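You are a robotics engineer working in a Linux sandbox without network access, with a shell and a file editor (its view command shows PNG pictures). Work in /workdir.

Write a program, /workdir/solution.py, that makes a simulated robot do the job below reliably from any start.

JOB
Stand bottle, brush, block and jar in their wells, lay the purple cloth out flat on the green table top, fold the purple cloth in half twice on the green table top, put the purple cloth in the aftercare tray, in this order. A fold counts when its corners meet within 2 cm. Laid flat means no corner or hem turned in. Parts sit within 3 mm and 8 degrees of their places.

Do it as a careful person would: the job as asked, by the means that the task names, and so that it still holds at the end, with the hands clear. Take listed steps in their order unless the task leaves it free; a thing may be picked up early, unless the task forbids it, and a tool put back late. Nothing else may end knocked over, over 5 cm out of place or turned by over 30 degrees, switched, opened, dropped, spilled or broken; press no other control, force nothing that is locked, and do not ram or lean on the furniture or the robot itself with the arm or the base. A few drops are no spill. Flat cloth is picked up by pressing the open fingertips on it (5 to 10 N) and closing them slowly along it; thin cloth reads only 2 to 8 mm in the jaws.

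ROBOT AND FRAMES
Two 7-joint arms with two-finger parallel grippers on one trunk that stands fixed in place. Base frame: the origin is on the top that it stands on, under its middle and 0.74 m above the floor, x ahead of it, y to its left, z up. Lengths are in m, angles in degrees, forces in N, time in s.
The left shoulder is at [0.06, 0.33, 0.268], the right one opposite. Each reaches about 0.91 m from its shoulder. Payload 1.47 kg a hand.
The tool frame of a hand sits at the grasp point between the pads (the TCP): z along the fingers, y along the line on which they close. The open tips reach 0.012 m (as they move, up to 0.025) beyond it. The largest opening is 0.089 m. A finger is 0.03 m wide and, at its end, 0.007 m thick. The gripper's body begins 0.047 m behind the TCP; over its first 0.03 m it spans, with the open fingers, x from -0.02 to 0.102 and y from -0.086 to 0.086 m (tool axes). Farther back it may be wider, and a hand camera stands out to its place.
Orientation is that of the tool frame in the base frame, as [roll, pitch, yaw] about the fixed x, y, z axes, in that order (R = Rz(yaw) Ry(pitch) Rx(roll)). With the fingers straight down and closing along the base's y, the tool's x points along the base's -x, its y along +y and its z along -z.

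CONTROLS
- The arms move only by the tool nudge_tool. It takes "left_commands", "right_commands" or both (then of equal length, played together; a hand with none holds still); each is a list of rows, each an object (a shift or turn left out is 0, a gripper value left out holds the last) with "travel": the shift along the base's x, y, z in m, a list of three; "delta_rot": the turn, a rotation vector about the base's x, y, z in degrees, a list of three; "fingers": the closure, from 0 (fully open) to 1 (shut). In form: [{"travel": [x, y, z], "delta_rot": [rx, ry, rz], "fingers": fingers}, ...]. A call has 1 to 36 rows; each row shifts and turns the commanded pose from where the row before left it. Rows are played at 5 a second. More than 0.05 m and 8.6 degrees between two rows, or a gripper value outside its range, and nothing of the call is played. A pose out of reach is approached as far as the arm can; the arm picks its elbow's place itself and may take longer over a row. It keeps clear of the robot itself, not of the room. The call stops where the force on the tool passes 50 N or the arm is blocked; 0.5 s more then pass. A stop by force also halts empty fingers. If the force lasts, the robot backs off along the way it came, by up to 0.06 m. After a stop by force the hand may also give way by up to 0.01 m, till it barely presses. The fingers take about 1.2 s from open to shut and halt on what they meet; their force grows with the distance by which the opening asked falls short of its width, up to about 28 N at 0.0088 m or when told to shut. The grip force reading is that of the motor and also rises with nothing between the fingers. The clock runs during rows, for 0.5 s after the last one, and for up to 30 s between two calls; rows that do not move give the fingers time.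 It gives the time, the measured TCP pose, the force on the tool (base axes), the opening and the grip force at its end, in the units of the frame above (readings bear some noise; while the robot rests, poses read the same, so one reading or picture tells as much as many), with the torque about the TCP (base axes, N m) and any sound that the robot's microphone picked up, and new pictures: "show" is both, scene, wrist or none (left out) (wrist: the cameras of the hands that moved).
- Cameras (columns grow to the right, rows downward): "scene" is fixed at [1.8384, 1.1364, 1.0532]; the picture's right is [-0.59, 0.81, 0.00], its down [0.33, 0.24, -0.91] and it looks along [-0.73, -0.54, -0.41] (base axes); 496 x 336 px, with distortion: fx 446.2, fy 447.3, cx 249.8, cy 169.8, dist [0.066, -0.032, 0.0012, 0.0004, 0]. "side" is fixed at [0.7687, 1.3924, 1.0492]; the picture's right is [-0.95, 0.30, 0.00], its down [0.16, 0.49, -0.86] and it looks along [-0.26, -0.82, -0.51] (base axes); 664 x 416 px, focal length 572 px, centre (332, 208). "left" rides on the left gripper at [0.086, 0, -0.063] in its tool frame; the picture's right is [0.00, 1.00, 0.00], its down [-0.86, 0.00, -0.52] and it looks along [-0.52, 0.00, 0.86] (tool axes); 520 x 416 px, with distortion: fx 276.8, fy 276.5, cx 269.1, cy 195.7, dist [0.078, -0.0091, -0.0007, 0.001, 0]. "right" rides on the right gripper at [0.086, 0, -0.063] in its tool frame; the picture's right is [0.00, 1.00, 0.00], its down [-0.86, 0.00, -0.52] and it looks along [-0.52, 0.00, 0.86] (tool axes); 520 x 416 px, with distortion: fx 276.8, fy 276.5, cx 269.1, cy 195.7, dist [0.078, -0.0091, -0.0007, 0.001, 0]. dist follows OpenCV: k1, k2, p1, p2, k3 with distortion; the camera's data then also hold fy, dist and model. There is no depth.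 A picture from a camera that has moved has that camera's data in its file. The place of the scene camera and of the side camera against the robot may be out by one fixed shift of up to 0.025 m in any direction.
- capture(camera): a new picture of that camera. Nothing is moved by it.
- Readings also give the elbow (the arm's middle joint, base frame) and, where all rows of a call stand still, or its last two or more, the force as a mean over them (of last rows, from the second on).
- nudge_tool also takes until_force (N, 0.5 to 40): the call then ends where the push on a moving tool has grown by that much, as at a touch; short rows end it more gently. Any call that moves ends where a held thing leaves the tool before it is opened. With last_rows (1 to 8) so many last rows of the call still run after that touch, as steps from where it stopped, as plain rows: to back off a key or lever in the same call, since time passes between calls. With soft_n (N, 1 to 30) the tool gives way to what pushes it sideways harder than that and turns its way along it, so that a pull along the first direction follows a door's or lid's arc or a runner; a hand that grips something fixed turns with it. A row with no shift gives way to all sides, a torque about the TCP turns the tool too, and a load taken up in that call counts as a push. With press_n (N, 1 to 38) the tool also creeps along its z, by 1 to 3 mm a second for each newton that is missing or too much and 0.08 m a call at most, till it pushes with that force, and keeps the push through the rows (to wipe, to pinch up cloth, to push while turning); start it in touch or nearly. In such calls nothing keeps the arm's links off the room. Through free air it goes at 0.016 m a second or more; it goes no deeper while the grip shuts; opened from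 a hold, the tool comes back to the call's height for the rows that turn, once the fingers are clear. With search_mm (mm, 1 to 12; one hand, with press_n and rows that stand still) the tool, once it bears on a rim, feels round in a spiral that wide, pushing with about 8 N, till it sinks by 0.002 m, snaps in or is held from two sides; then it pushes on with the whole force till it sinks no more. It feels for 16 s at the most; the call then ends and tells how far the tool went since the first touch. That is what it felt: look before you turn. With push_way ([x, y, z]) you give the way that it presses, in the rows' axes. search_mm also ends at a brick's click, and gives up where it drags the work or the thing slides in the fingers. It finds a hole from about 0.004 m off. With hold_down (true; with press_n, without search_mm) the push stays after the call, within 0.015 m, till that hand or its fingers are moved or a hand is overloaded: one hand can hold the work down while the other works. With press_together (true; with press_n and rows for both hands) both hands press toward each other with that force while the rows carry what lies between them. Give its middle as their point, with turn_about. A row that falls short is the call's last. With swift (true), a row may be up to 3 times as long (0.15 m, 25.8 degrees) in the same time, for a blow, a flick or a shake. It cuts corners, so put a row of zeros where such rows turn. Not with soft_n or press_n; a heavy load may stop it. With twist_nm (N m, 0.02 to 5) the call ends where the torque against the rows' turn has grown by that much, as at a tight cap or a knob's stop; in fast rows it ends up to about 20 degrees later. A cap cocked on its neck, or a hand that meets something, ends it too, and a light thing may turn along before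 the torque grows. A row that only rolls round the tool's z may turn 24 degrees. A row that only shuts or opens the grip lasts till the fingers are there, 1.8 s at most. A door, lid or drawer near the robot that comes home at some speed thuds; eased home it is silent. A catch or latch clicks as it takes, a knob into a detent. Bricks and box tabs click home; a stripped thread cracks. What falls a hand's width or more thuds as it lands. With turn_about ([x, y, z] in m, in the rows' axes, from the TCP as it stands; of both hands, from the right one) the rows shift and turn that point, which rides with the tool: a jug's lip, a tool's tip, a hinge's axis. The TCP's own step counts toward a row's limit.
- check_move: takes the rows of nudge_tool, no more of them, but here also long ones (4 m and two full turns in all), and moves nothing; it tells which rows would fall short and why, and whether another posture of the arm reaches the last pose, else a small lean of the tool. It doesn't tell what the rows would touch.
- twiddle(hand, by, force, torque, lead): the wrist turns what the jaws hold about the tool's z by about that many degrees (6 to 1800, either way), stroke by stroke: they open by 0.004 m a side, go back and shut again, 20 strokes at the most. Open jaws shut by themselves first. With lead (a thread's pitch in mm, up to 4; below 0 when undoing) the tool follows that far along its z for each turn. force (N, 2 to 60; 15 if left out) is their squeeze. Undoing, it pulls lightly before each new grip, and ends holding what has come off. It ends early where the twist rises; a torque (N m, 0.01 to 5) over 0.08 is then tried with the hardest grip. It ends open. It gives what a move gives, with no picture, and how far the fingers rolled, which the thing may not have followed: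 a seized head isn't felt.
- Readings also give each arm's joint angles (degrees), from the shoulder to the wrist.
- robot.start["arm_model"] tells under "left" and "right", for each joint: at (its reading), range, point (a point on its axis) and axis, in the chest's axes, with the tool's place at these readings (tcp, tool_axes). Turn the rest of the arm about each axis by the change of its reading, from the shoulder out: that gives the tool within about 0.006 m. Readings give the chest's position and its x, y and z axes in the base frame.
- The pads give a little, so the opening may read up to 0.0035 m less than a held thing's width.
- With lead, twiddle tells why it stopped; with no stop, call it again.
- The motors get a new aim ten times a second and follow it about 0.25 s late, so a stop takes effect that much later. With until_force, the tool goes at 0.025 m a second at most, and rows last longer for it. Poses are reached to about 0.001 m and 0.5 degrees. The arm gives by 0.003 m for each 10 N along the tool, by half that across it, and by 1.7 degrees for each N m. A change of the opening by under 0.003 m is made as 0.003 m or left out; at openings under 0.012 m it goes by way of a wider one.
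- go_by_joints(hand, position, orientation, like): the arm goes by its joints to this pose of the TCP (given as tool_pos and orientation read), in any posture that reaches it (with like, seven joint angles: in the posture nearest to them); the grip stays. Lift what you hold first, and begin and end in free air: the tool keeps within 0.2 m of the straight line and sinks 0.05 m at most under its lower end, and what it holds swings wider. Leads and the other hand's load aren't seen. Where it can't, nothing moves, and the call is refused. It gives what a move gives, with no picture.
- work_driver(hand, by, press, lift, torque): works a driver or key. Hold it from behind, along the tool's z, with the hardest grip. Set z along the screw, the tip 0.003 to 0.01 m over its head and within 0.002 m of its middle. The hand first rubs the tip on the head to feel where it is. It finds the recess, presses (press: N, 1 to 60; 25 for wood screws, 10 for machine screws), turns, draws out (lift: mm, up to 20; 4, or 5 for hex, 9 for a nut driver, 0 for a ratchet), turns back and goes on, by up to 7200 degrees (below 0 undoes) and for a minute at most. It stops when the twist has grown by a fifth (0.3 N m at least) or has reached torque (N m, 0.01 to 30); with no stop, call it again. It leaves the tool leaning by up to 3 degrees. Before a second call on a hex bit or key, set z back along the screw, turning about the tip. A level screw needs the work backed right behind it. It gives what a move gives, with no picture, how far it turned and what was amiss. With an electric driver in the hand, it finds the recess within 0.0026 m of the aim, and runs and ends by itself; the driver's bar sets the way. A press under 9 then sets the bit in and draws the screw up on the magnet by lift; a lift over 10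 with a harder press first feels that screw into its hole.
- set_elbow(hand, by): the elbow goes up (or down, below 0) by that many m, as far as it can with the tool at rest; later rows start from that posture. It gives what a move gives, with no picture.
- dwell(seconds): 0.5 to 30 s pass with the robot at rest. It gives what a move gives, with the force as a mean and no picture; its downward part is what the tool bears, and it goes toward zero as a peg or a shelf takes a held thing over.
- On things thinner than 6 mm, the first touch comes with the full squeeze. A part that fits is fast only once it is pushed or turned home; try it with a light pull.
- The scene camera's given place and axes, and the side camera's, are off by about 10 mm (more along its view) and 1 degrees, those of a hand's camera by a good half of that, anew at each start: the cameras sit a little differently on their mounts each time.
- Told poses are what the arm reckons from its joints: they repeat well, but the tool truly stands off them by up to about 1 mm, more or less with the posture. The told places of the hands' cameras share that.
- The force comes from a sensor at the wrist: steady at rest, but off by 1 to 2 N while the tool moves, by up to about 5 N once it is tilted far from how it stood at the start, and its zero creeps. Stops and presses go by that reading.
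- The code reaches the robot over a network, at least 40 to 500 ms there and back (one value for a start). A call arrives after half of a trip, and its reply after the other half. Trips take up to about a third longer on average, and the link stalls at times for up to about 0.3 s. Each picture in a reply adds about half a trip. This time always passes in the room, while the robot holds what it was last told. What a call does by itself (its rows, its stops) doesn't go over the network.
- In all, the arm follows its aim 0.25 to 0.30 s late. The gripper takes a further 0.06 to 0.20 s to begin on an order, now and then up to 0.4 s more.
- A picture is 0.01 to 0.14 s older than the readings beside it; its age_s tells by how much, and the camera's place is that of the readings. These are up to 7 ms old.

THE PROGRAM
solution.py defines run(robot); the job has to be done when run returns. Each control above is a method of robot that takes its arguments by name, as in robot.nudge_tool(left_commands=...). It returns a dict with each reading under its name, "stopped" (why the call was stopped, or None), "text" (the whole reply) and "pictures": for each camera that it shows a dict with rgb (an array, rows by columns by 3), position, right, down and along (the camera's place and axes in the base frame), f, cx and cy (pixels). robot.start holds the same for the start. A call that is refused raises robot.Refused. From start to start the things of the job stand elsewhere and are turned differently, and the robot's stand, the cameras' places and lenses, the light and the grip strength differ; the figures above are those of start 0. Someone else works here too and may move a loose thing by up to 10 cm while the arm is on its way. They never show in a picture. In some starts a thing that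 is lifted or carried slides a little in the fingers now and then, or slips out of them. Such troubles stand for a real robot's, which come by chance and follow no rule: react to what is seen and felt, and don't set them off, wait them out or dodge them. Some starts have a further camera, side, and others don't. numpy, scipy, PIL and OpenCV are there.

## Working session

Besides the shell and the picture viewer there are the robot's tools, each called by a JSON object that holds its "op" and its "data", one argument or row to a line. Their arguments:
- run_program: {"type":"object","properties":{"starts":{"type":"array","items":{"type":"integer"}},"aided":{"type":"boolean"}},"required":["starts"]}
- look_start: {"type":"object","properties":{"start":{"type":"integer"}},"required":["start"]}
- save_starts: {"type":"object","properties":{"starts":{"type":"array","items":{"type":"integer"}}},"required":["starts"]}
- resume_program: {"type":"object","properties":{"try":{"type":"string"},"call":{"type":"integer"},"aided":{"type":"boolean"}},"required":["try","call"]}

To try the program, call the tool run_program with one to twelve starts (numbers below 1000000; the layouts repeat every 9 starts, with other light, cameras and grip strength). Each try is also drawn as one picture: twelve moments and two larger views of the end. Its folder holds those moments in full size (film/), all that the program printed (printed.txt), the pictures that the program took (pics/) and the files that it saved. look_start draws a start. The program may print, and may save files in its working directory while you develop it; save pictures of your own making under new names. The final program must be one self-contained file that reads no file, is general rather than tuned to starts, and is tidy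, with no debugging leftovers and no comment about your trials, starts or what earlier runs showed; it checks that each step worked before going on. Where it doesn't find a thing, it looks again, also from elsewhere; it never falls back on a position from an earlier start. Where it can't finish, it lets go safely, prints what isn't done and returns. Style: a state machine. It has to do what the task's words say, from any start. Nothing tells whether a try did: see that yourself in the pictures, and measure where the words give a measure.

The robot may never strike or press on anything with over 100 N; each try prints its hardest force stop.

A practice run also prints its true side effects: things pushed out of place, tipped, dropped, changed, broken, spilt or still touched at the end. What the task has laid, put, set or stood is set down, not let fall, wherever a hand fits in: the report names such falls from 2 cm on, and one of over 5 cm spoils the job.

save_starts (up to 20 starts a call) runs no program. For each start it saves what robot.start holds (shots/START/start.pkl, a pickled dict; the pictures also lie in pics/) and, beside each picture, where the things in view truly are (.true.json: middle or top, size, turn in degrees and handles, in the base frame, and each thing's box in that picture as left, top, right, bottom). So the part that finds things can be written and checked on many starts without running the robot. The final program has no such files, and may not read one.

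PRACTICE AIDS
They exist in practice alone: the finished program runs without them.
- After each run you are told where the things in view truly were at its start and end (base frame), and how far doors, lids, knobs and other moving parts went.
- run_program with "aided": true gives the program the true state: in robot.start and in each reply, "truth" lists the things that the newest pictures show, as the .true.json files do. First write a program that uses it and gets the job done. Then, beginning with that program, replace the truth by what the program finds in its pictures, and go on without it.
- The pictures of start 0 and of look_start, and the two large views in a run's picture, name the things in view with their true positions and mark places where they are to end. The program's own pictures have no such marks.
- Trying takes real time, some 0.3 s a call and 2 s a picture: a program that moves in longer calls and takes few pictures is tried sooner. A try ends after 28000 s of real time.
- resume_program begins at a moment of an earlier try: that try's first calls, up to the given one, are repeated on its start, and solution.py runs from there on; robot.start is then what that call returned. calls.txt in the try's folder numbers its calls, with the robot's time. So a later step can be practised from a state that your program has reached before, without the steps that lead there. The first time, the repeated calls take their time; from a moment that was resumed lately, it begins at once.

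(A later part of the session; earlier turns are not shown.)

```bash
cd /workdir && wc -l src/*.py && cat src/m_job.py
```

```text
  128 src/a_head.py
  205 src/b_arm.py
  258 src/c_rig.py
  127 src/d_view.py
  208 src/e_shapes.py
  186 src/f_things.py
  116 src/g_plan.py
   96 src/h_cloth.py
   88 src/i_fold.py
  106 src/l_scene.py
  370 src/m_job.py
 1888 total
# ---------------------------------------------------------------- the job

class State(enum.Enum):
    SURVEY = enum.auto()
    FIND_PARTS = enum.auto()
    REACH_PART = enum.auto()
    GRIP_PART = enum.auto()
    CARRY_PART = enum.auto()
    SEAT_PART = enum.auto()
    CHECK_PART = enum.auto()
    PUT_BACK_PART = enum.auto()
    FIND_CLOTH = enum.auto()
    MAKE_ROOM = enum.auto()
    DRAW_CLOTH = enum.auto()
    LAY_FLAT = enum.auto()
    FOLD_ONCE = enum.auto()
    FOLD_TWICE = enum.auto()
    STOW_CLOTH = enum.auto()
    CHECK_TRAY = enum.auto()
    FINISH = enum.auto()
    DONE = enum.auto()


class Job:
    """The state machine.  Each state's method does its step and returns the next state."""

    def __init__(self, robot):
        self.rig, self.scene = Rig(robot), Scene()
        self.visits = collections.Counter()
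        self.transfer = self.gripped = self.cloth = self.folds = None

    def run(self):
        state = State.SURVEY
        while state is not State.DONE:
            state = self.step(state)

    def step(self, state):
        self.visits[state] += 1
        if self.visits[state] > (3 if state in (State.LAY_FLAT, State.DRAW_CLOTH, State.FOLD_ONCE, State.FOLD_TWICE) else 14):
            return State.FINISH
        try:
            return getattr(self, state.name.lower())()
        except (Trouble, self.rig.robot.Refused) as trouble:
            print(f"{state.name}: {trouble}")
            if state is State.FINISH:
                return State.DONE
            if state in (State.CARRY_PART, State.SEAT_PART) and self.holds_part():
                return State.PUT_BACK_PART
            self.let_go()
            return State.SURVEY if state is State.SURVEY else State.FIND_PARTS if self.part else State.FIND_CLOTH

    def let_go(self):
        rig = self.rig
        for hand in HANDS:
            if rig.aim[hand].p[2] < rig.HIGH:
                rig.grip({hand: min(rig.opening(hand) + 0.012, MAX_OPENING)})
                rig.play(rig.rows({hand: [rig.aim[hand].raised(0.1)]}, 0.1))

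    @property
    def part(self):
        return next((part for part in PARTS if part not in self.scene.seated), None)

    def holds_part(self):
        return abs(self.rig.opening("right") - self.transfer.width) < 0.005

    # ------------------------------------------------------------ looking round

    def survey(self):
        """Look at the table from several sides, to find the trays and the cameras' true places."""
        rig, scene = self.rig, self.scene
        for hand, thing, point in (("left", WoodenTray, (0.32, 0.2)), ("right", Tray, (0.32, -0.27))):
            views = [rig.look_at(hand, point, 0.42, (0, 30, -30, 60, -60)),
                     rig.look_at(hand, point, 0.34)]
            pose, match = thing.search(views)
            fit = match > 0.6 and fit_outline(views, thing, pose, reaches=(24, 16, 10, 6, 4, 3, 2), calibrate=True)
            if not (fit and fit.support > 0.8):
                rig.cameras[hand].mount = np.zeros(6)
                raise Trouble(f"the {hand} camera's pictures of the tray do not agree")
            if thing is Tray:
                scene.tray = fit.pose
            else:
                scene.board = fit.pose
        return State.FIND_PARTS if scene.find_parts(views) else State.REACH_PART

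    def find_parts(self):
        """Look for the tray and every part, from more places as long as one is missing."""
        rig, scene = self.rig, self.scene
        views, missing = [], PARTS
        for point, height, yaws in (((0.36, -0.23), 0.4, (180, 210, 150)), ((0.33, -0.23), 0.36, (270, 240, 90)),
                                    ((0.4, -0.08), 0.36, (180, 150, 210)), ((0.25, -0.12), 0.36, (240, 210, 180))):
            views.append(rig.look_at("right", point, height, yaws))
            if len(views) > 1 and scene.update_tray(views):
                scene.update_board(views)
                missing = scene.find_parts(views)
                if not missing:
                    break
        if self.part in missing:
            raise Trouble(f"the {self.part.name} is not to be seen")
        return State.REACH_PART if self.part else State.FIND_CLOTH

    # ------------------------------------------------------------ the parts

    def reach_part(self):
        """Hover over the part and make sure that it still stands there."""
        rig, scene, part = self.rig, self.scene, self.part
        before = scene.loose[part]
        plan = plan_transfer(rig, part, before, part.seat(scene.tray), scene.obstacles(part))
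        rig.travel("right", plan.hover, [plan.pick, *plan.way, plan.place, plan.place.raised(0.1)],
                   0.08, scene.obstacles(), plan.posture)
        now = scene.find_part([rig.look("right")], part)
        if not now:
            raise Trouble(f"the {part.name} is not where it was")
        shift = now.apply(part.corners.mean(0)) - before.apply(part.corners.mean(0))
        if np.linalg.norm(shift) > 0.005:
            return State.REACH_PART
        self.transfer = replace(plan, pick=plan.pick.shifted(shift))
        return State.GRIP_PART

    def grip_part(self):
        rig, part, plan = self.rig, self.part, self.transfer
        rig.move({"right": [plan.hover]}, openings={"right": plan.width + 0.016}, rest=2)
        if rig.move({"right": [plan.pick]}, 0.025, rest=1, until_force=6):
            raise Trouble(f"the fingers met something on the way to the {part.name}")
        rig.grip({"right": plan.width - 0.012}, steps=3)
        if not self.holds_part():
            raise Trouble(f"the fingers did not close on the {part.name}")
        view = rig.look("right")
        held = foot_in_view(view, part, view.tool @ plan.grasp.inverse())
        self.transfer = replace(plan, grasp=held.inverse() @ view.tool)
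        self.gripped = pose_in_hand(view, part, self.transfer.grasp.inverse())
        del self.scene.loose[part]
        return State.CARRY_PART

    def carry_part(self):
        rig, plan = self.rig, self.transfer
        rig.move({"right": plan.way[:1]}, 0.1)
        rig.move({"right": [*plan.way[1:], plan.place.raised(0.032)]}, 0.15, rest=2)
        return State.SEAT_PART

    def seat_part(self):
        """Line the part up with its well by a picture that shows both, and lower it in."""
        rig, scene, part, plan = self.rig, self.scene, self.part, self.transfer
        if not self.holds_part():
            raise Trouble(f"the {part.name} has slipped out")
        view = rig.look("right")
        slide = pose_in_hand(view, part, self.gripped) @ self.gripped.inverse()
        held = slide @ plan.grasp.inverse()
        print('slide', held.p - plan.grasp.inverse().p, held.turn_to(plan.grasp.inverse()))
        if np.linalg.norm(held.apply(part.corners) - plan.grasp.local(part.corners), axis=1).max() < 0.003:
            held = plan.grasp.inverse()
        held = foot_in_view(view, part, view.tool @ held)
        if not scene.update_tray([view], [held.apply(part.corners)]):
            raise Trouble("the tray is not where it was")
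        seat = scene.well_in_view(view, part, held)
        spin = bearing(held.R[:, 0]) if part.round else bearing(seat.R[:, 0])
        upright = turn(UP, wrap(spin - bearing(held.R[:, 0]), 180) + bearing(held.R[:, 0]))
        place = Pose(seat.p, upright) @ held.inverse() @ view.tool
        place = Pose(place.p + rig.aim["right"].p - view.tool.p, place.R)
        print('step', place.p - rig.aim['right'].p, rig.aim['right'].turn_to(place))
        rig.move({"right": [place.raised(0.028)]}, 0.05, rest=1)
        rig.move({"right": [place.raised(-0.004)]}, 0.02, until_force=5)
        if rig.pose("right").p[2] > place.p[2] + 0.006:
            rig.play({"right": [{}] * 5}, press_n=6, search_mm=4, push_way=[0, 0, -1])
        if rig.pose("right").p[2] > place.p[2] + 0.006:
            rig.move({"right": [place.raised(0.032)]}, 0.05, rest=2)
            raise Trouble(f"the {part.name} does not go into its well")
        rig.grip({"right": plan.width + 0.008})
        rig.move({"right": [rig.aim["right"].raised(0.07)]}, 0.1, rest=1)
        return State.CHECK_PART

    def check_part(self):
        scene, part = self.scene, self.part
        views = [self.rig.look("right")]
        if not (scene.update_tray(views, [part.seat(scene.tray).apply(part.corners)]) and scene.sits_in_well(views, part)):
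            return State.FIND_PARTS
        scene.seated.add(part)
        return State.REACH_PART if self.part in scene.loose else State.FIND_PARTS

    def put_back_part(self):
        """Set the held part down where it came from, so that the hand is free to look round."""
        rig, plan = self.rig, self.transfer
        way = [rig.aim["right"], *plan.way[::-1]]
        nearest = 1 + int(np.argmin([np.linalg.norm(pose.p - way[0].p) for pose in way[1:]]))
        rig.move({"right": way[nearest:]}, 0.1)
        rig.move({"right": [plan.pick.raised(-0.004)]}, 0.025, until_force=5)
        self.let_go()
        return State.FIND_PARTS

    # ------------------------------------------------------------ the cloth

    def park(self, hand):
        place = np.array([0.4, 0.26 if hand == "left" else -0.41, 0.22])
        if np.linalg.norm(self.rig.aim[hand].p - place) > 0.02:
            self.rig.travel(hand, Pose(place, hand_axes(180)), obstacles=self.scene.obstacles())

    def see_cloth(self):
        """Get the whole cloth into one picture, looking where it should be and then elsewhere."""
        rig, scene = self.rig, self.scene
        places = [self.cloth.middle if self.cloth else scene.board.p, (0.36, -0.13), (0.34, 0.2), (0.33, -0.3)]
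        for attempt in range(7):
            if not places:
                break
            place = places.pop(0)
            hand, other = HANDS if place[1] > 0.05 else HANDS[::-1]
            self.park(other)
            view = rig.look_at(hand, (np.clip(place[0], 0.3, 0.42), place[1]), 0.39 + 0.01 * attempt,
                               obstacles=scene.obstacles())
            self.cloth = Patch.seen_in(view)
            if self.cloth and self.cloth.whole:
                return view
            if self.cloth:
                places.insert(0, self.cloth.middle)
        raise Trouble("the cloth is not to be seen")

    def find_cloth(self):
        """See how the cloth lies, and so what is to be done with it next."""
        scene = self.scene
        view = self.see_cloth()
        cloth, half = self.cloth, CLOTH_SIDE / 2
        scene.update_edge([view])
        scene.update_board([view])
        print('cloth', cloth.corners[:, :2].round(4).tolist(), cloth.sides, round(cloth.area / CLOTH_SIDE ** 2, 3),
              [round(h[0], 4) for h in cloth.hems()])
        if cloth.is_rectangle(CLOTH_SIDE, CLOTH_SIDE, 0.009):
            self.folds = 0
            return State.FOLD_ONCE
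        if self.folds in (0, 1) and cloth.is_rectangle(CLOTH_SIDE, half, 0.014):
            self.folds = 1
            return State.FOLD_TWICE
        if self.folds in (1, 2) and cloth.is_rectangle(half, half, 0.016):
            self.folds = 2
            return State.STOW_CLOTH
        self.folds = None
        if cloth.middle[1] > 0.05:
            return State.MAKE_ROOM
        return State.LAY_FLAT if cloth.hems() else State.DRAW_CLOTH

    def make_room(self):
        """Where the trays stand too close for the cloth, ease the wooden one's corner aside."""
        rig, scene = self.rig, self.scene
        spot, room = flat_spot(scene.obstacles(), scene.edge)
        print('spot', spot.p, bearing(spot.R[:, 0]), room)
        if room > 0.012:
            return State.DRAW_CLOTH
        board = Pose(scene.board.p, turn(UP, wrap(bearing(scene.board.R[:, 0]), 180)))
        end = np.sign(-board.R[1, 0])
        R = hand_axes(bearing(board.R[:, 0]) + 180)
        push = min(2 * (0.02 - room), 0.045)
        way = [tips_at(board.apply((0.135 * end, y, z)), R) for y, z in
               ((-0.125, 0.05), (-0.125, 0.005), (push - 0.108, 0.005), (push - 0.12, 0.005), (push - 0.12, 0.06))]
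        self.park("right")
        rig.travel("left", way[0], way[1:], 0.0, scene.obstacles())
        rig.move({"left": way[1:2]}, 0.05, rest=3)
        rig.move({"left": way[2:3]}, 0.025, until_force=12)
        rig.move({"left": way[3:]}, 0.08)
        self.see_cloth()
        scene.update_board([rig.look("left")])
        return State.DRAW_CLOTH

    def draw_cloth(self):
        """Pinch the middle of the cloth's right edge and draw it out onto the free table."""
        rig, scene, cloth = self.rig, self.scene, self.cloth
        spot, _ = flat_spot(scene.obstacles(), scene.edge)
        left, opening = np.array([0, 1.0, 0]), 0.032
        print('spot', spot.p, bearing(spot.R[:, 0]), _)

        def pinch_at(x):
            edge = cloth.outline[np.abs(cloth.outline[:, 0] - x) < 0.015]
            y = edge[edge[:, 1] < edge[:, 1].mean(), 1].max()
            return np.array([x, y + 0.004 + opening / 2, 0])

        def off_rim(point):
            pads = point + block_points((-0.015, 0.015), np.linspace(-1, 1, 5) * (opening / 2 + 0.008), (0.01,))
            return np.abs(Box(scene.board, WoodenTray.size).distance(pads * (1, 1, 0) + 0.009 * UP) + 0.0).min()

        def rim_room(point):
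            pads = point + block_points((-0.015, 0.015), np.linspace(-1, 1, 5) * (opening / 2 + 0.008), (0,))
            beyond = (np.abs(scene.board.local(pads)[:, :2]) - np.array(WoodenTray.size[:2]) / 2).max(1)
            return np.abs(beyond + 0.005).min() - 0.005

        grips = [pinch_at(cloth.middle[0] - 0.012 + dx) for dx in np.arange(-0.06, 0.061, 0.005)]
        grip = max(grips, key=lambda p: min(rim_room(p), 0.008) - 0.1 * abs(p[0] - cloth.middle[0] + 0.012))
        x = spot.p[0] + grip[0] - cloth.middle[0] + 0.008
        end = np.array([x, scene.tray.apply((x - scene.tray.p[0], 0.097, 0))[1] + 0.05, 0.004])
        end[1] = max(end[1], spot.p[1] - 0.13)
        print('draw', grip, rim_room(grip), end)
        R = hand_axes(180)
        way = [tips_at(p, R) for p in (grip + 0.035 * UP, grip + 0.05 * UP, at_height(0.4 * end + 0.6 * grip, 0.06),
                                       end + (0, 0.06, 0.036), end)]
        self.park("right")
        rig.travel("left", way[0], way[1:], opening, scene.obstacles())
        rig.pinch(["left"], left)
        rig.move({"left": way[1:]}, 0.1, rest=2)
        rig.stroke(["left"], opening, -left, 5, press_n=3)
        rig.move({"left": [rig.aim["left"].raised(0.06)]}, 0.08)
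        self.cloth = replace(cloth, outline=cloth.outline + spot.p - cloth.middle)
        return State.FIND_CLOTH

    def lay_flat(self):
        """Take the cloth by two corners, let it hang, and sweep it out flat."""
        rig, scene = self.rig, self.scene
        spot, _ = flat_spot(scene.obstacles(), scene.edge)
        flaw, a, b = self.cloth.hems()[0]
        bars = laying_bars(a, b, spot)
        span = np.linalg.norm(b - a) - 0.022
        paths = rig.bring_both((bar_paths(bars, span, "left", yaws) for yaws in ((180, 180), (0, 180), (180, 0), (0, 0))),
                               HEM_PINCH, scene.obstacles())
        rig.move({hand: path[1:2] for hand, path in paths.items()}, rest=1)
        rig.pinch(HANDS, np.cross(UP, unit(b - a)))
        paths = bar_paths(bars, span - 0.004, "left", [wrap(bearing(paths[h][0].R[:, 1]) - 90 - bars[0][1]) for h in HANDS])
        rig.move({hand: path[2:7] for hand, path in paths.items()}, 0.1, rest=2)
        rig.move({hand: path[7:] for hand, path in paths.items()}, 0.1, rest=2)
        rig.stroke(HANDS, HEM_PINCH, spot.R[:, 0], 5, press_n=3)
        rig.move({hand: [rig.aim[hand].raised(0.06)] for hand in HANDS}, 0.08)
        self.cloth = replace(self.cloth, outline=self.cloth.outline + spot.p - self.cloth.middle)
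        return State.FIND_CLOTH

    def fold_once(self):
        """Lift the flat cloth by its middle line, so that its halves meet, and lay them down together."""
        rig, scene, corners = self.rig, self.scene, self.cloth.corners
        near, far = corners[[0, 3]].mean(0), corners[[1, 2]].mean(0)
        length = np.linalg.norm(far - near)
        crease = np.array([scene.edge + 0.018 - length / 2, self.cloth.middle[1] + 0.105, 0])
        bars = halving_bars(near, far, crease)
        paths = rig.bring_both((bar_paths(bars, length - 0.026, first, yaws) for first in HANDS
                                for yaws in ((180, 180), (0, 180), (180, 0), (0, 0))), HEM_PINCH, scene.obstacles())
        rig.move({hand: path[1:2] for hand, path in paths.items()}, rest=1)
        rig.pinch(HANDS)
        rig.move({hand: path[2:4] for hand, path in paths.items()}, 0.1, rest=3)
        rig.move({hand: path[4:] for hand, path in paths.items()}, 0.1, rest=2)
        rig.stroke(HANDS, 0.03, np.array([0, 1.0, 0]), 3)
        rig.move({hand: [rig.aim[hand].shifted((0, 0.02, 0.05))] for hand in HANDS}, 0.06)
        return State.FIND_CLOTH

    def fold_twice(self):
        """Scoop up the strip's end where it overhangs the table, and turn it over like a page."""
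        rig, scene, corners = self.rig, self.scene, self.cloth.corners
        moves = {}
        for hand, (near, far), side in (("right", corners[[0, 1]], 1), ("left", corners[[3, 2]], -1)):
            inset = np.array([0, 0.016 * side, 0])
            moves[hand] = page_turn(hand, far + inset, near + inset)
        rig.bring_both([{hand: sum(parts, []) for hand, parts in moves.items()}], 0.003, scene.obstacles())
        come, shut, arc, away = ({hand: parts[k] for hand, parts in moves.items()} for k in range(4))
        rig.move({hand: path[1:2] for hand, path in come.items()}, openings=dict.fromkeys(HANDS, SCOOP_OPENING), rest=3)
        rig.move({hand: path[2:4] for hand, path in come.items()}, 0.05, rest=1)
        rig.move({hand: path[4:] for hand, path in come.items()}, 0.03, rest=1)
        rows = rig.rows(shut, 0.1)
        for hand in HANDS:
            for row, opening in zip(rows[hand], np.linspace(SCOOP_OPENING, 0, len(rows[hand]) + 1)[1:]):
                row["fingers"] = closure(opening)
        rig.play({hand: played + [{}] * 2 for hand, played in rows.items()})
        print('scooped', [rig.opening(hand) for hand in HANDS])
        rig.move(arc, 0.1, rest=1)
        rig.move({hand: path[:1] for hand, path in away.items()}, 0.01, dict.fromkeys(HANDS, 0.016), rest=2)
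        rig.move({hand: path[1:] for hand, path in away.items()}, 0.04)
        rig.move({hand: [rig.aim[hand].shifted((0.05, 0.03 * side, 0.08))] for hand, side in zip(HANDS, (1, -1))})
        return State.FIND_CLOTH

    def stow_cloth(self):
        return State.FINISH

    def check_tray(self):
        return State.FINISH

    def finish(self):
        return State.DONE


def run(robot):
    Job(robot).run()
```

```bash
cd /workdir && cat src/a_head.py src/b_arm.py
```

```text
"""Stand four parts in their wells, lay the cloth flat, fold it twice and put it in the tray.

The job is a state machine (class Job).  Every state looks with the hand cameras,
acts, and names the next state; a step is left only after a picture has confirmed it.
Lengths are in metres, angles in degrees, positions in the robot's base frame.
"""
import collections
import copy
import enum
import itertools
from dataclasses import dataclass, field, replace

import cv2
import numpy as np
from scipy import ndimage, optimize
from scipy.spatial.transform import Rotation

UP = np.array([0.0, 0.0, 1.0])
HANDS = ("left", "right")

# The fixed room.
TABLE_X = (-0.17, 0.54)
TABLE_Y = (-0.52, 0.375)
BACK_WALL_X = -0.185
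SIDE_WALL_Y = -0.53
MAST_RADIUS = 0.07
COLUMN_RADIUS = 0.048

# The gripper.
MAX_OPENING = 0.0888


class Trouble(Exception):
    """A step did not go as planned; the state machine decides what follows."""


# ---------------------------------------------------------------- geometry

def turn(axis, degrees):
    return Rotation.from_rotvec(np.asarray(axis, float) * degrees, degrees=True).as_matrix()


def heading(degrees):
    return np.array([np.cos(np.radians(degrees)), np.sin(np.radians(degrees)), 0.0])


def bearing(vector):
    return float(np.degrees(np.arctan2(vector[1], vector[0])))


def wrap(degrees, period=360.0):
    return (degrees + period / 2) % period - period / 2


def unit(vector):
    return vector / np.maximum(np.linalg.norm(vector, axis=-1, keepdims=True), 1e-12)


def at_height(point, z):
    return np.array([point[0], point[1], z], float)


def hand_axes(yaw, tilt=0.0):
    """Fingers down.  The camera faces along `yaw`; `tilt` leans the wrist the same way."""
    return turn(UP, yaw) @ turn((0, 1, 0), tilt) @ np.diag([-1.0, 1.0, -1.0])


@dataclass(frozen=True, eq=False)
class Pose:
    p: np.ndarray
    R: np.ndarray

    def shifted(self, by):
        return Pose(self.p + by, self.R)

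    def raised(self, dz):
        return self.shifted(dz * UP)

    def nudged(self, by):
        """Shifted by by[:3] and turned by by[3:], both in its own axes."""
        return self @ Pose(by[:3], turn(by[3:], 1))

    def apply(self, points):
        return np.asarray(points) @ self.R.T + self.p

    def local(self, points):
        return (np.asarray(points) - self.p) @ self.R

    def __matmul__(self, other):
        return Pose(self.apply(other.p), self.R @ other.R)

    def inverse(self):
        return Pose(-self.p @ self.R, self.R.T)

    def turn_to(self, other):
        return Rotation.from_matrix(other.R @ self.R.T).as_rotvec(degrees=True)

    def toward(self, other, share):
        return Pose(self.p + share * (other.p - self.p), turn(self.turn_to(other), share) @ self.R)


def sample_path(poses, step=0.02, step_turn=6.0):
    """The poses after the first on a polyline, at most a step apart."""
    samples = []
    for a, b in zip(poses, poses[1:]):
        size = max(np.linalg.norm(b.p - a.p) / step, np.linalg.norm(a.turn_to(b)) / step_turn)
        count = max(1, int(np.ceil(size)))
        samples += [a.toward(b, (k + 1) / count) for k in range(count)]
    return samples


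@dataclass(frozen=True, eq=False)
class Box:
    """An obstacle: a box with rounded upright edges, standing on the origin of its pose."""
    pose: Pose
    size: tuple
    rounding: float = 0.0

    def distance(self, points):
        half = np.array(self.size) / 2
        over = np.abs(self.pose.local(points) - half[2] * UP) - half
        flat = over[..., :2] + self.rounding
        side = (np.linalg.norm(np.maximum(flat, 0), axis=-1) + np.minimum(flat.max(-1), 0)
                - self.rounding)
        both = np.stack([side, over[..., 2]], -1)
        return np.linalg.norm(np.maximum(both, 0), axis=-1) + np.minimum(both.max(-1), 0)


# ---------------------------------------------------------------- the arms' shape and joints

# The things on the table to the left, and the sign that stands at its back.
NEXT_TABLE = (Box(Pose(np.array([0.2, 0.9, 0.0]), np.eye(3)), (0.8, 1.0, 0.12)),
              Box(Pose(np.array([-0.1, 1.0, 0.0]), np.eye(3)), (0.3, 1.0, 0.34)))


def tip_reach(opening):
    """How far the fingertips stand beyond the TCP; the linkage swings on an arc."""
    return np.sqrt(0.0547 ** 2 - (opening / 2 - 0.0095) ** 2) - 0.030


def block_points(xs, ys, zs):
    return np.array(list(itertools.product(xs, ys, zs)), float)


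def finger_points(opening):
    """Points on the fingers, in the tool frame."""
    half, tip = opening / 2, tip_reach(opening)
    across = np.linspace(-0.015, 0.015, 5)
    one = np.vstack([
        block_points(across, (half, half + 0.007), (tip,)),
        block_points(across, (half, half + 0.014), tip - np.array([0.01, 0.02, 0.03, 0.04]))])
    return np.vstack([one, one * (1, -1, 1)])


def housing_points(opening):
    """Points on the knuckles, the gripper's body and its camera, in the tool frame."""
    half, tip = opening / 2, tip_reach(opening)
    knuckle = np.linspace((0, half + 0.018, tip - 0.045), (0, 0.056 + 0.7 * half, tip - 0.075), 4)
    knuckles = [(knuckle + (x, 0, 0)) * (1, side, 1) for x in (-0.01, 0.01) for side in (-1, 1)]
    return np.vstack(knuckles + [
        block_points((-0.027, 0, 0.027), np.linspace(-0.052, 0.052, 6), (-0.047,)),
        block_points((-0.035, 0.035), (-0.05, 0, 0.05), (-0.09, -0.14)),
        block_points((-0.058,), (-0.018, 0, 0.018), (-0.08, -0.125)),
        block_points((0.075, 0.093), (-0.02, 0, 0.02), (-0.055,)),
        block_points((0.11,), (-0.02, 0, 0.02), (-0.08,))])


def hand_clearance(poses, opening, obstacles):
    """The least gap between the hand at these poses and the obstacles, table and side wall."""
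    fingers = np.vstack([pose.apply(finger_points(opening)) for pose in poses])
    housing = np.vstack([pose.apply(housing_points(opening)) for pose in poses])
    points = np.vstack([fingers, housing])
    gaps = [housing[:, 2].min(), points[:, 1].min() - SIDE_WALL_Y]
    return min(gaps + [box.distance(points).min() for box in obstacles])


class Arm:
    """Forward and inverse kinematics and clearances; all methods take batches of postures."""

    RADII = np.array([0.07, 0.07, 0.07, 0.08, 0.05, 0.055, 0.05, 0.05, 0.055, 0.045, 0.045, 0.045,
                      0.055, 0.045, 0.03, 0.02, 0.02, 0.025])
    HAND_BALLS = np.array([[0, 0, -0.11], [0, 0, -0.05], [0.09, 0, -0.075],
                           [0, 0.055, -0.055], [0, -0.055, -0.055], [0, 0, 0]])
    FOREARM = 6

    def __init__(self, model, chest):
        self.rest = np.array(model["at"], float)
        self.range = np.array(model["range"], float)
        self.points = chest.apply(model["point"])
        self.axes = unit(np.array(model["axis"], float) @ chest.R.T)
        tool = Rotation.from_matrix(np.array(model["tool_axes"], float).T).as_matrix()
        self.tool = chest @ Pose(np.array(model["tcp"], float), tool)
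        self.cross = np.array([np.cross(np.eye(3), axis) for axis in self.axes])
        self.shoulder = self.points[0]

    def forward(self, q):
        """TCP positions, tool axes, and each joint's point and axis."""
        angles = np.radians(q - self.rest)[..., None, None]
        R, t = np.tile(np.eye(3), (len(q), 1, 1)), np.zeros((len(q), 3))
        points, axes = [], []
        for i, K in enumerate(self.cross):
            points.append(R @ self.points[i] + t)
            axes.append(R @ self.axes[i])
            R = R @ (np.eye(3) + np.sin(angles[:, i]) * K + (1 - np.cos(angles[:, i])) * (K @ K))
            t = points[-1] - R @ self.points[i]
        return R @ self.tool.p + t, R @ self.tool.R, np.stack(points, 1), np.stack(axes, 1)

    def step(self, q, goal):
        """The least joint motion toward the goal, and how far off the goal was."""
        p, R, points, axes = self.forward(q)
        twist = Rotation.from_matrix(goal.R @ R.transpose(0, 2, 1)).as_rotvec()
        error = np.concatenate([goal.p - p, twist], 1)
        J = np.concatenate([np.cross(axes, p[:, None] - points), axes], 2)
        gram = J.transpose(0, 2, 1) @ J + 1e-5 * np.eye(6)
        dq = np.degrees(J @ np.linalg.solve(gram, error[..., None]))[..., 0]
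        dq *= np.minimum(1, 25 / np.maximum(np.abs(dq).max(1, keepdims=True), 1e-9))
        return q + dq, np.linalg.norm(error, axis=1)

    def follow(self, q, poses):
        """The postures that the controller passes along the poses, and which paths hold."""
        path, held = [q], np.ones(len(q), bool)
        for pose in poses:
            for _ in range(3):
                q, error = self.step(q, pose)
            held &= (error < 0.002) & (np.abs(q - path[-1]).max(1) < 25)
            path.append(q)
        return np.stack(path, 1), held

    def postures(self, goal, count=120):
        """A spread of postures that reach the goal, with the wrist bent either way."""
        low, high = np.array([[-120, -70, -120, 60, -170, -90, -170],
                              [120, 70, 120, 175, 170, 120, 170]])
        q = np.random.default_rng(0).uniform(low, high, (count, 7))
        for _ in range(40):
            q, error = self.step(q, goal)
        q = wrap(q[error < 1e-4] - self.range.mean(1)) + self.range.mean(1)
        return q[(self.slack(q) > 0) & (np.abs(q[:, 5]) > 10)]

    def agility(self, q):
        """The Jacobian's least singular value; near zero the joints must race to follow."""
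        p, _, points, axes = self.forward(q)
        J = np.concatenate([np.cross(axes, p[:, None] - points), 0.3 * axes], 2)
        return np.sqrt(np.abs(np.linalg.eigvalsh(J.transpose(0, 2, 1) @ J)[:, 0]))

    def slack(self, q):
        return np.minimum(q - self.range[:, 0], self.range[:, 1] - q).min(-1)

    def balls(self, q):
        """Centres of the balls (radii in RADII) that cover the arm from shoulder to fingertips."""
        p, R, points, axes = self.forward(q)
        shoulder, upper, elbow, wrist, flange = (points[:, i] for i in (0, 2, 3, 4, 6))
        reach = np.sum((wrist - elbow) * axes[:, 4], 1, keepdims=True) * axes[:, 4]
        arm = [shoulder, (shoulder + upper) / 2, (upper + elbow) / 2, elbow, elbow - 0.075 * axes[:, 3],
               wrist - 0.8 * reach, wrist - 0.5 * reach, wrist - 0.25 * reach, wrist,
               wrist + 0.05 * axes[:, 5], flange - 0.07 * R[:, :, 2], flange]
        hand = p[:, None] + self.HAND_BALLS @ R.transpose(0, 2, 1)
        return np.concatenate([np.stack(arm, 1), hand], 1)

    def gap(self, q, other=None):
        """The least gap to walls, mast, the next table's things, own column and the other arm's balls.

        The hand's own gap to the side wall and to things on the table is left to hand_clearance.
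        """
        c, r = self.balls(q), self.RADII
        links = slice(0, len(r) - len(self.HAND_BALLS))
        far = slice(self.FOREARM + 1, None)
        own = c[:, far] - self.shoulder
        gaps = [c[..., 0] - r - BACK_WALL_X,
                c[:, links, 1] - r[links] - SIDE_WALL_Y,
                c[:, links, 2] - r[links] - 0.055,
                np.linalg.norm(c[..., :2], axis=-1) - r - MAST_RADIUS + 0.03,
                np.linalg.norm(own, axis=-1) - r[far] - r[0],
                np.linalg.norm(np.where(UP, np.maximum(own, 0), own), axis=-1) - r[far] - COLUMN_RADIUS]
        gaps += [box.distance(c) - r for box in NEXT_TABLE]
        if other is not None:
            gaps.append((np.linalg.norm(c[:, :, None] - other, axis=-1) - r[:, None] - r).min(2))
        return np.concatenate(gaps, 1).min(1)

    def margin(self, q, other=None):
        """The gap, or less where a joint nears its end or would race; 5 degrees count as 1 cm."""
        flat = q.reshape(-1, 7)
        least = np.min([self.gap(flat, other), 0.002 * self.slack(flat), 0.002 * (flat[:, 3] - 25),
                        0.7 * (self.agility(flat) - 0.015)], 0)
        return least.reshape(q.shape[:-1])

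    def air(self, q, other):
        """The gap, for postures in which the hand is to be above everything on the table."""
        p, R = self.forward(q)[:2]
        hand = p[:, None] + housing_points(MAX_OPENING)[::3] @ R.transpose(0, 2, 1)
        tips = p[:, None] + finger_points(MAX_OPENING)[::5] @ R.transpose(0, 2, 1)
        lowest = np.concatenate([hand, tips], 1).min(1)
        return np.min([self.gap(q, other), lowest[:, 2] - 0.105, lowest[:, 1] - SIDE_WALL_Y - 0.005], 0)

    def route(self, start, goal, other, rng, direct=True):
        """Postures between which straight joint motions lead through free air to the goal, if any."""
        ends = self.air(np.array([start, goal]), other)

        def free(a, b):
            a, b = np.broadcast_arrays(np.atleast_2d(a), np.atleast_2d(b))
            good = np.ones(len(a), bool)
            for count in (4, int(np.abs(b - a).max(initial=0) / 5) + 2):
                q = np.linspace(a[good], b[good], count + 2)[1:-1].reshape(-1, 7)
                if len(q):
                    needed = np.min([room - 0.003 + 4e-4 * np.abs(q - end).max(1)
                                     for room, end in zip(ends, (start, goal))], 0)
                    good[good] = (self.air(q, other) > np.minimum(needed, 0.018)).reshape(count, -1).all(0)
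            return good

        if direct and free(start, goal)[0]:
            return [goal]
        from_start, to_goal = [[start]], [[goal]]
        for spread in (15, 25, 35, 45, 45, 45):
            q = start + rng.uniform(size=(1500, 7)) * (goal - start) + rng.normal(0, spread, (1500, 7))
            q = q[(self.slack(q) > 3) & (self.air(q, other) > 0.02)][:150]
            for tree in (from_start, to_goal):
                tips = np.array([branch[-1] for branch in tree])
                nearest = np.linalg.norm(q[:, None] - tips, axis=-1).argmin(1)
                for parents in (0 * nearest, nearest):
                    tree += [tree[parents[i]] + [q[i]] for i in np.flatnonzero(free(tips[parents], q))]
            routes = [a + b[-2::-1] for a in from_start for b in to_goal if np.array_equal(a[-1], b[-1])]
            if routes:
                return min(routes, key=lambda r: np.linalg.norm(np.diff(r, axis=0), axis=1).sum())[1:]
        return []

    def hops(self, a, b):
        """A straight joint motion, cut into pieces in which the tool hardly strays or dips."""
        p = self.forward(np.linspace(a, b, 15))[0]
        stray = np.linalg.norm(p - np.linspace(p[0], p[-1], 15), axis=1).max()
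        if stray < 0.12 and p[:, 2].min() > min(p[0, 2], p[-1, 2]) - 0.02:
            return [b]
        return self.hops(a, (a + b) / 2) + self.hops((a + b) / 2, b)
```

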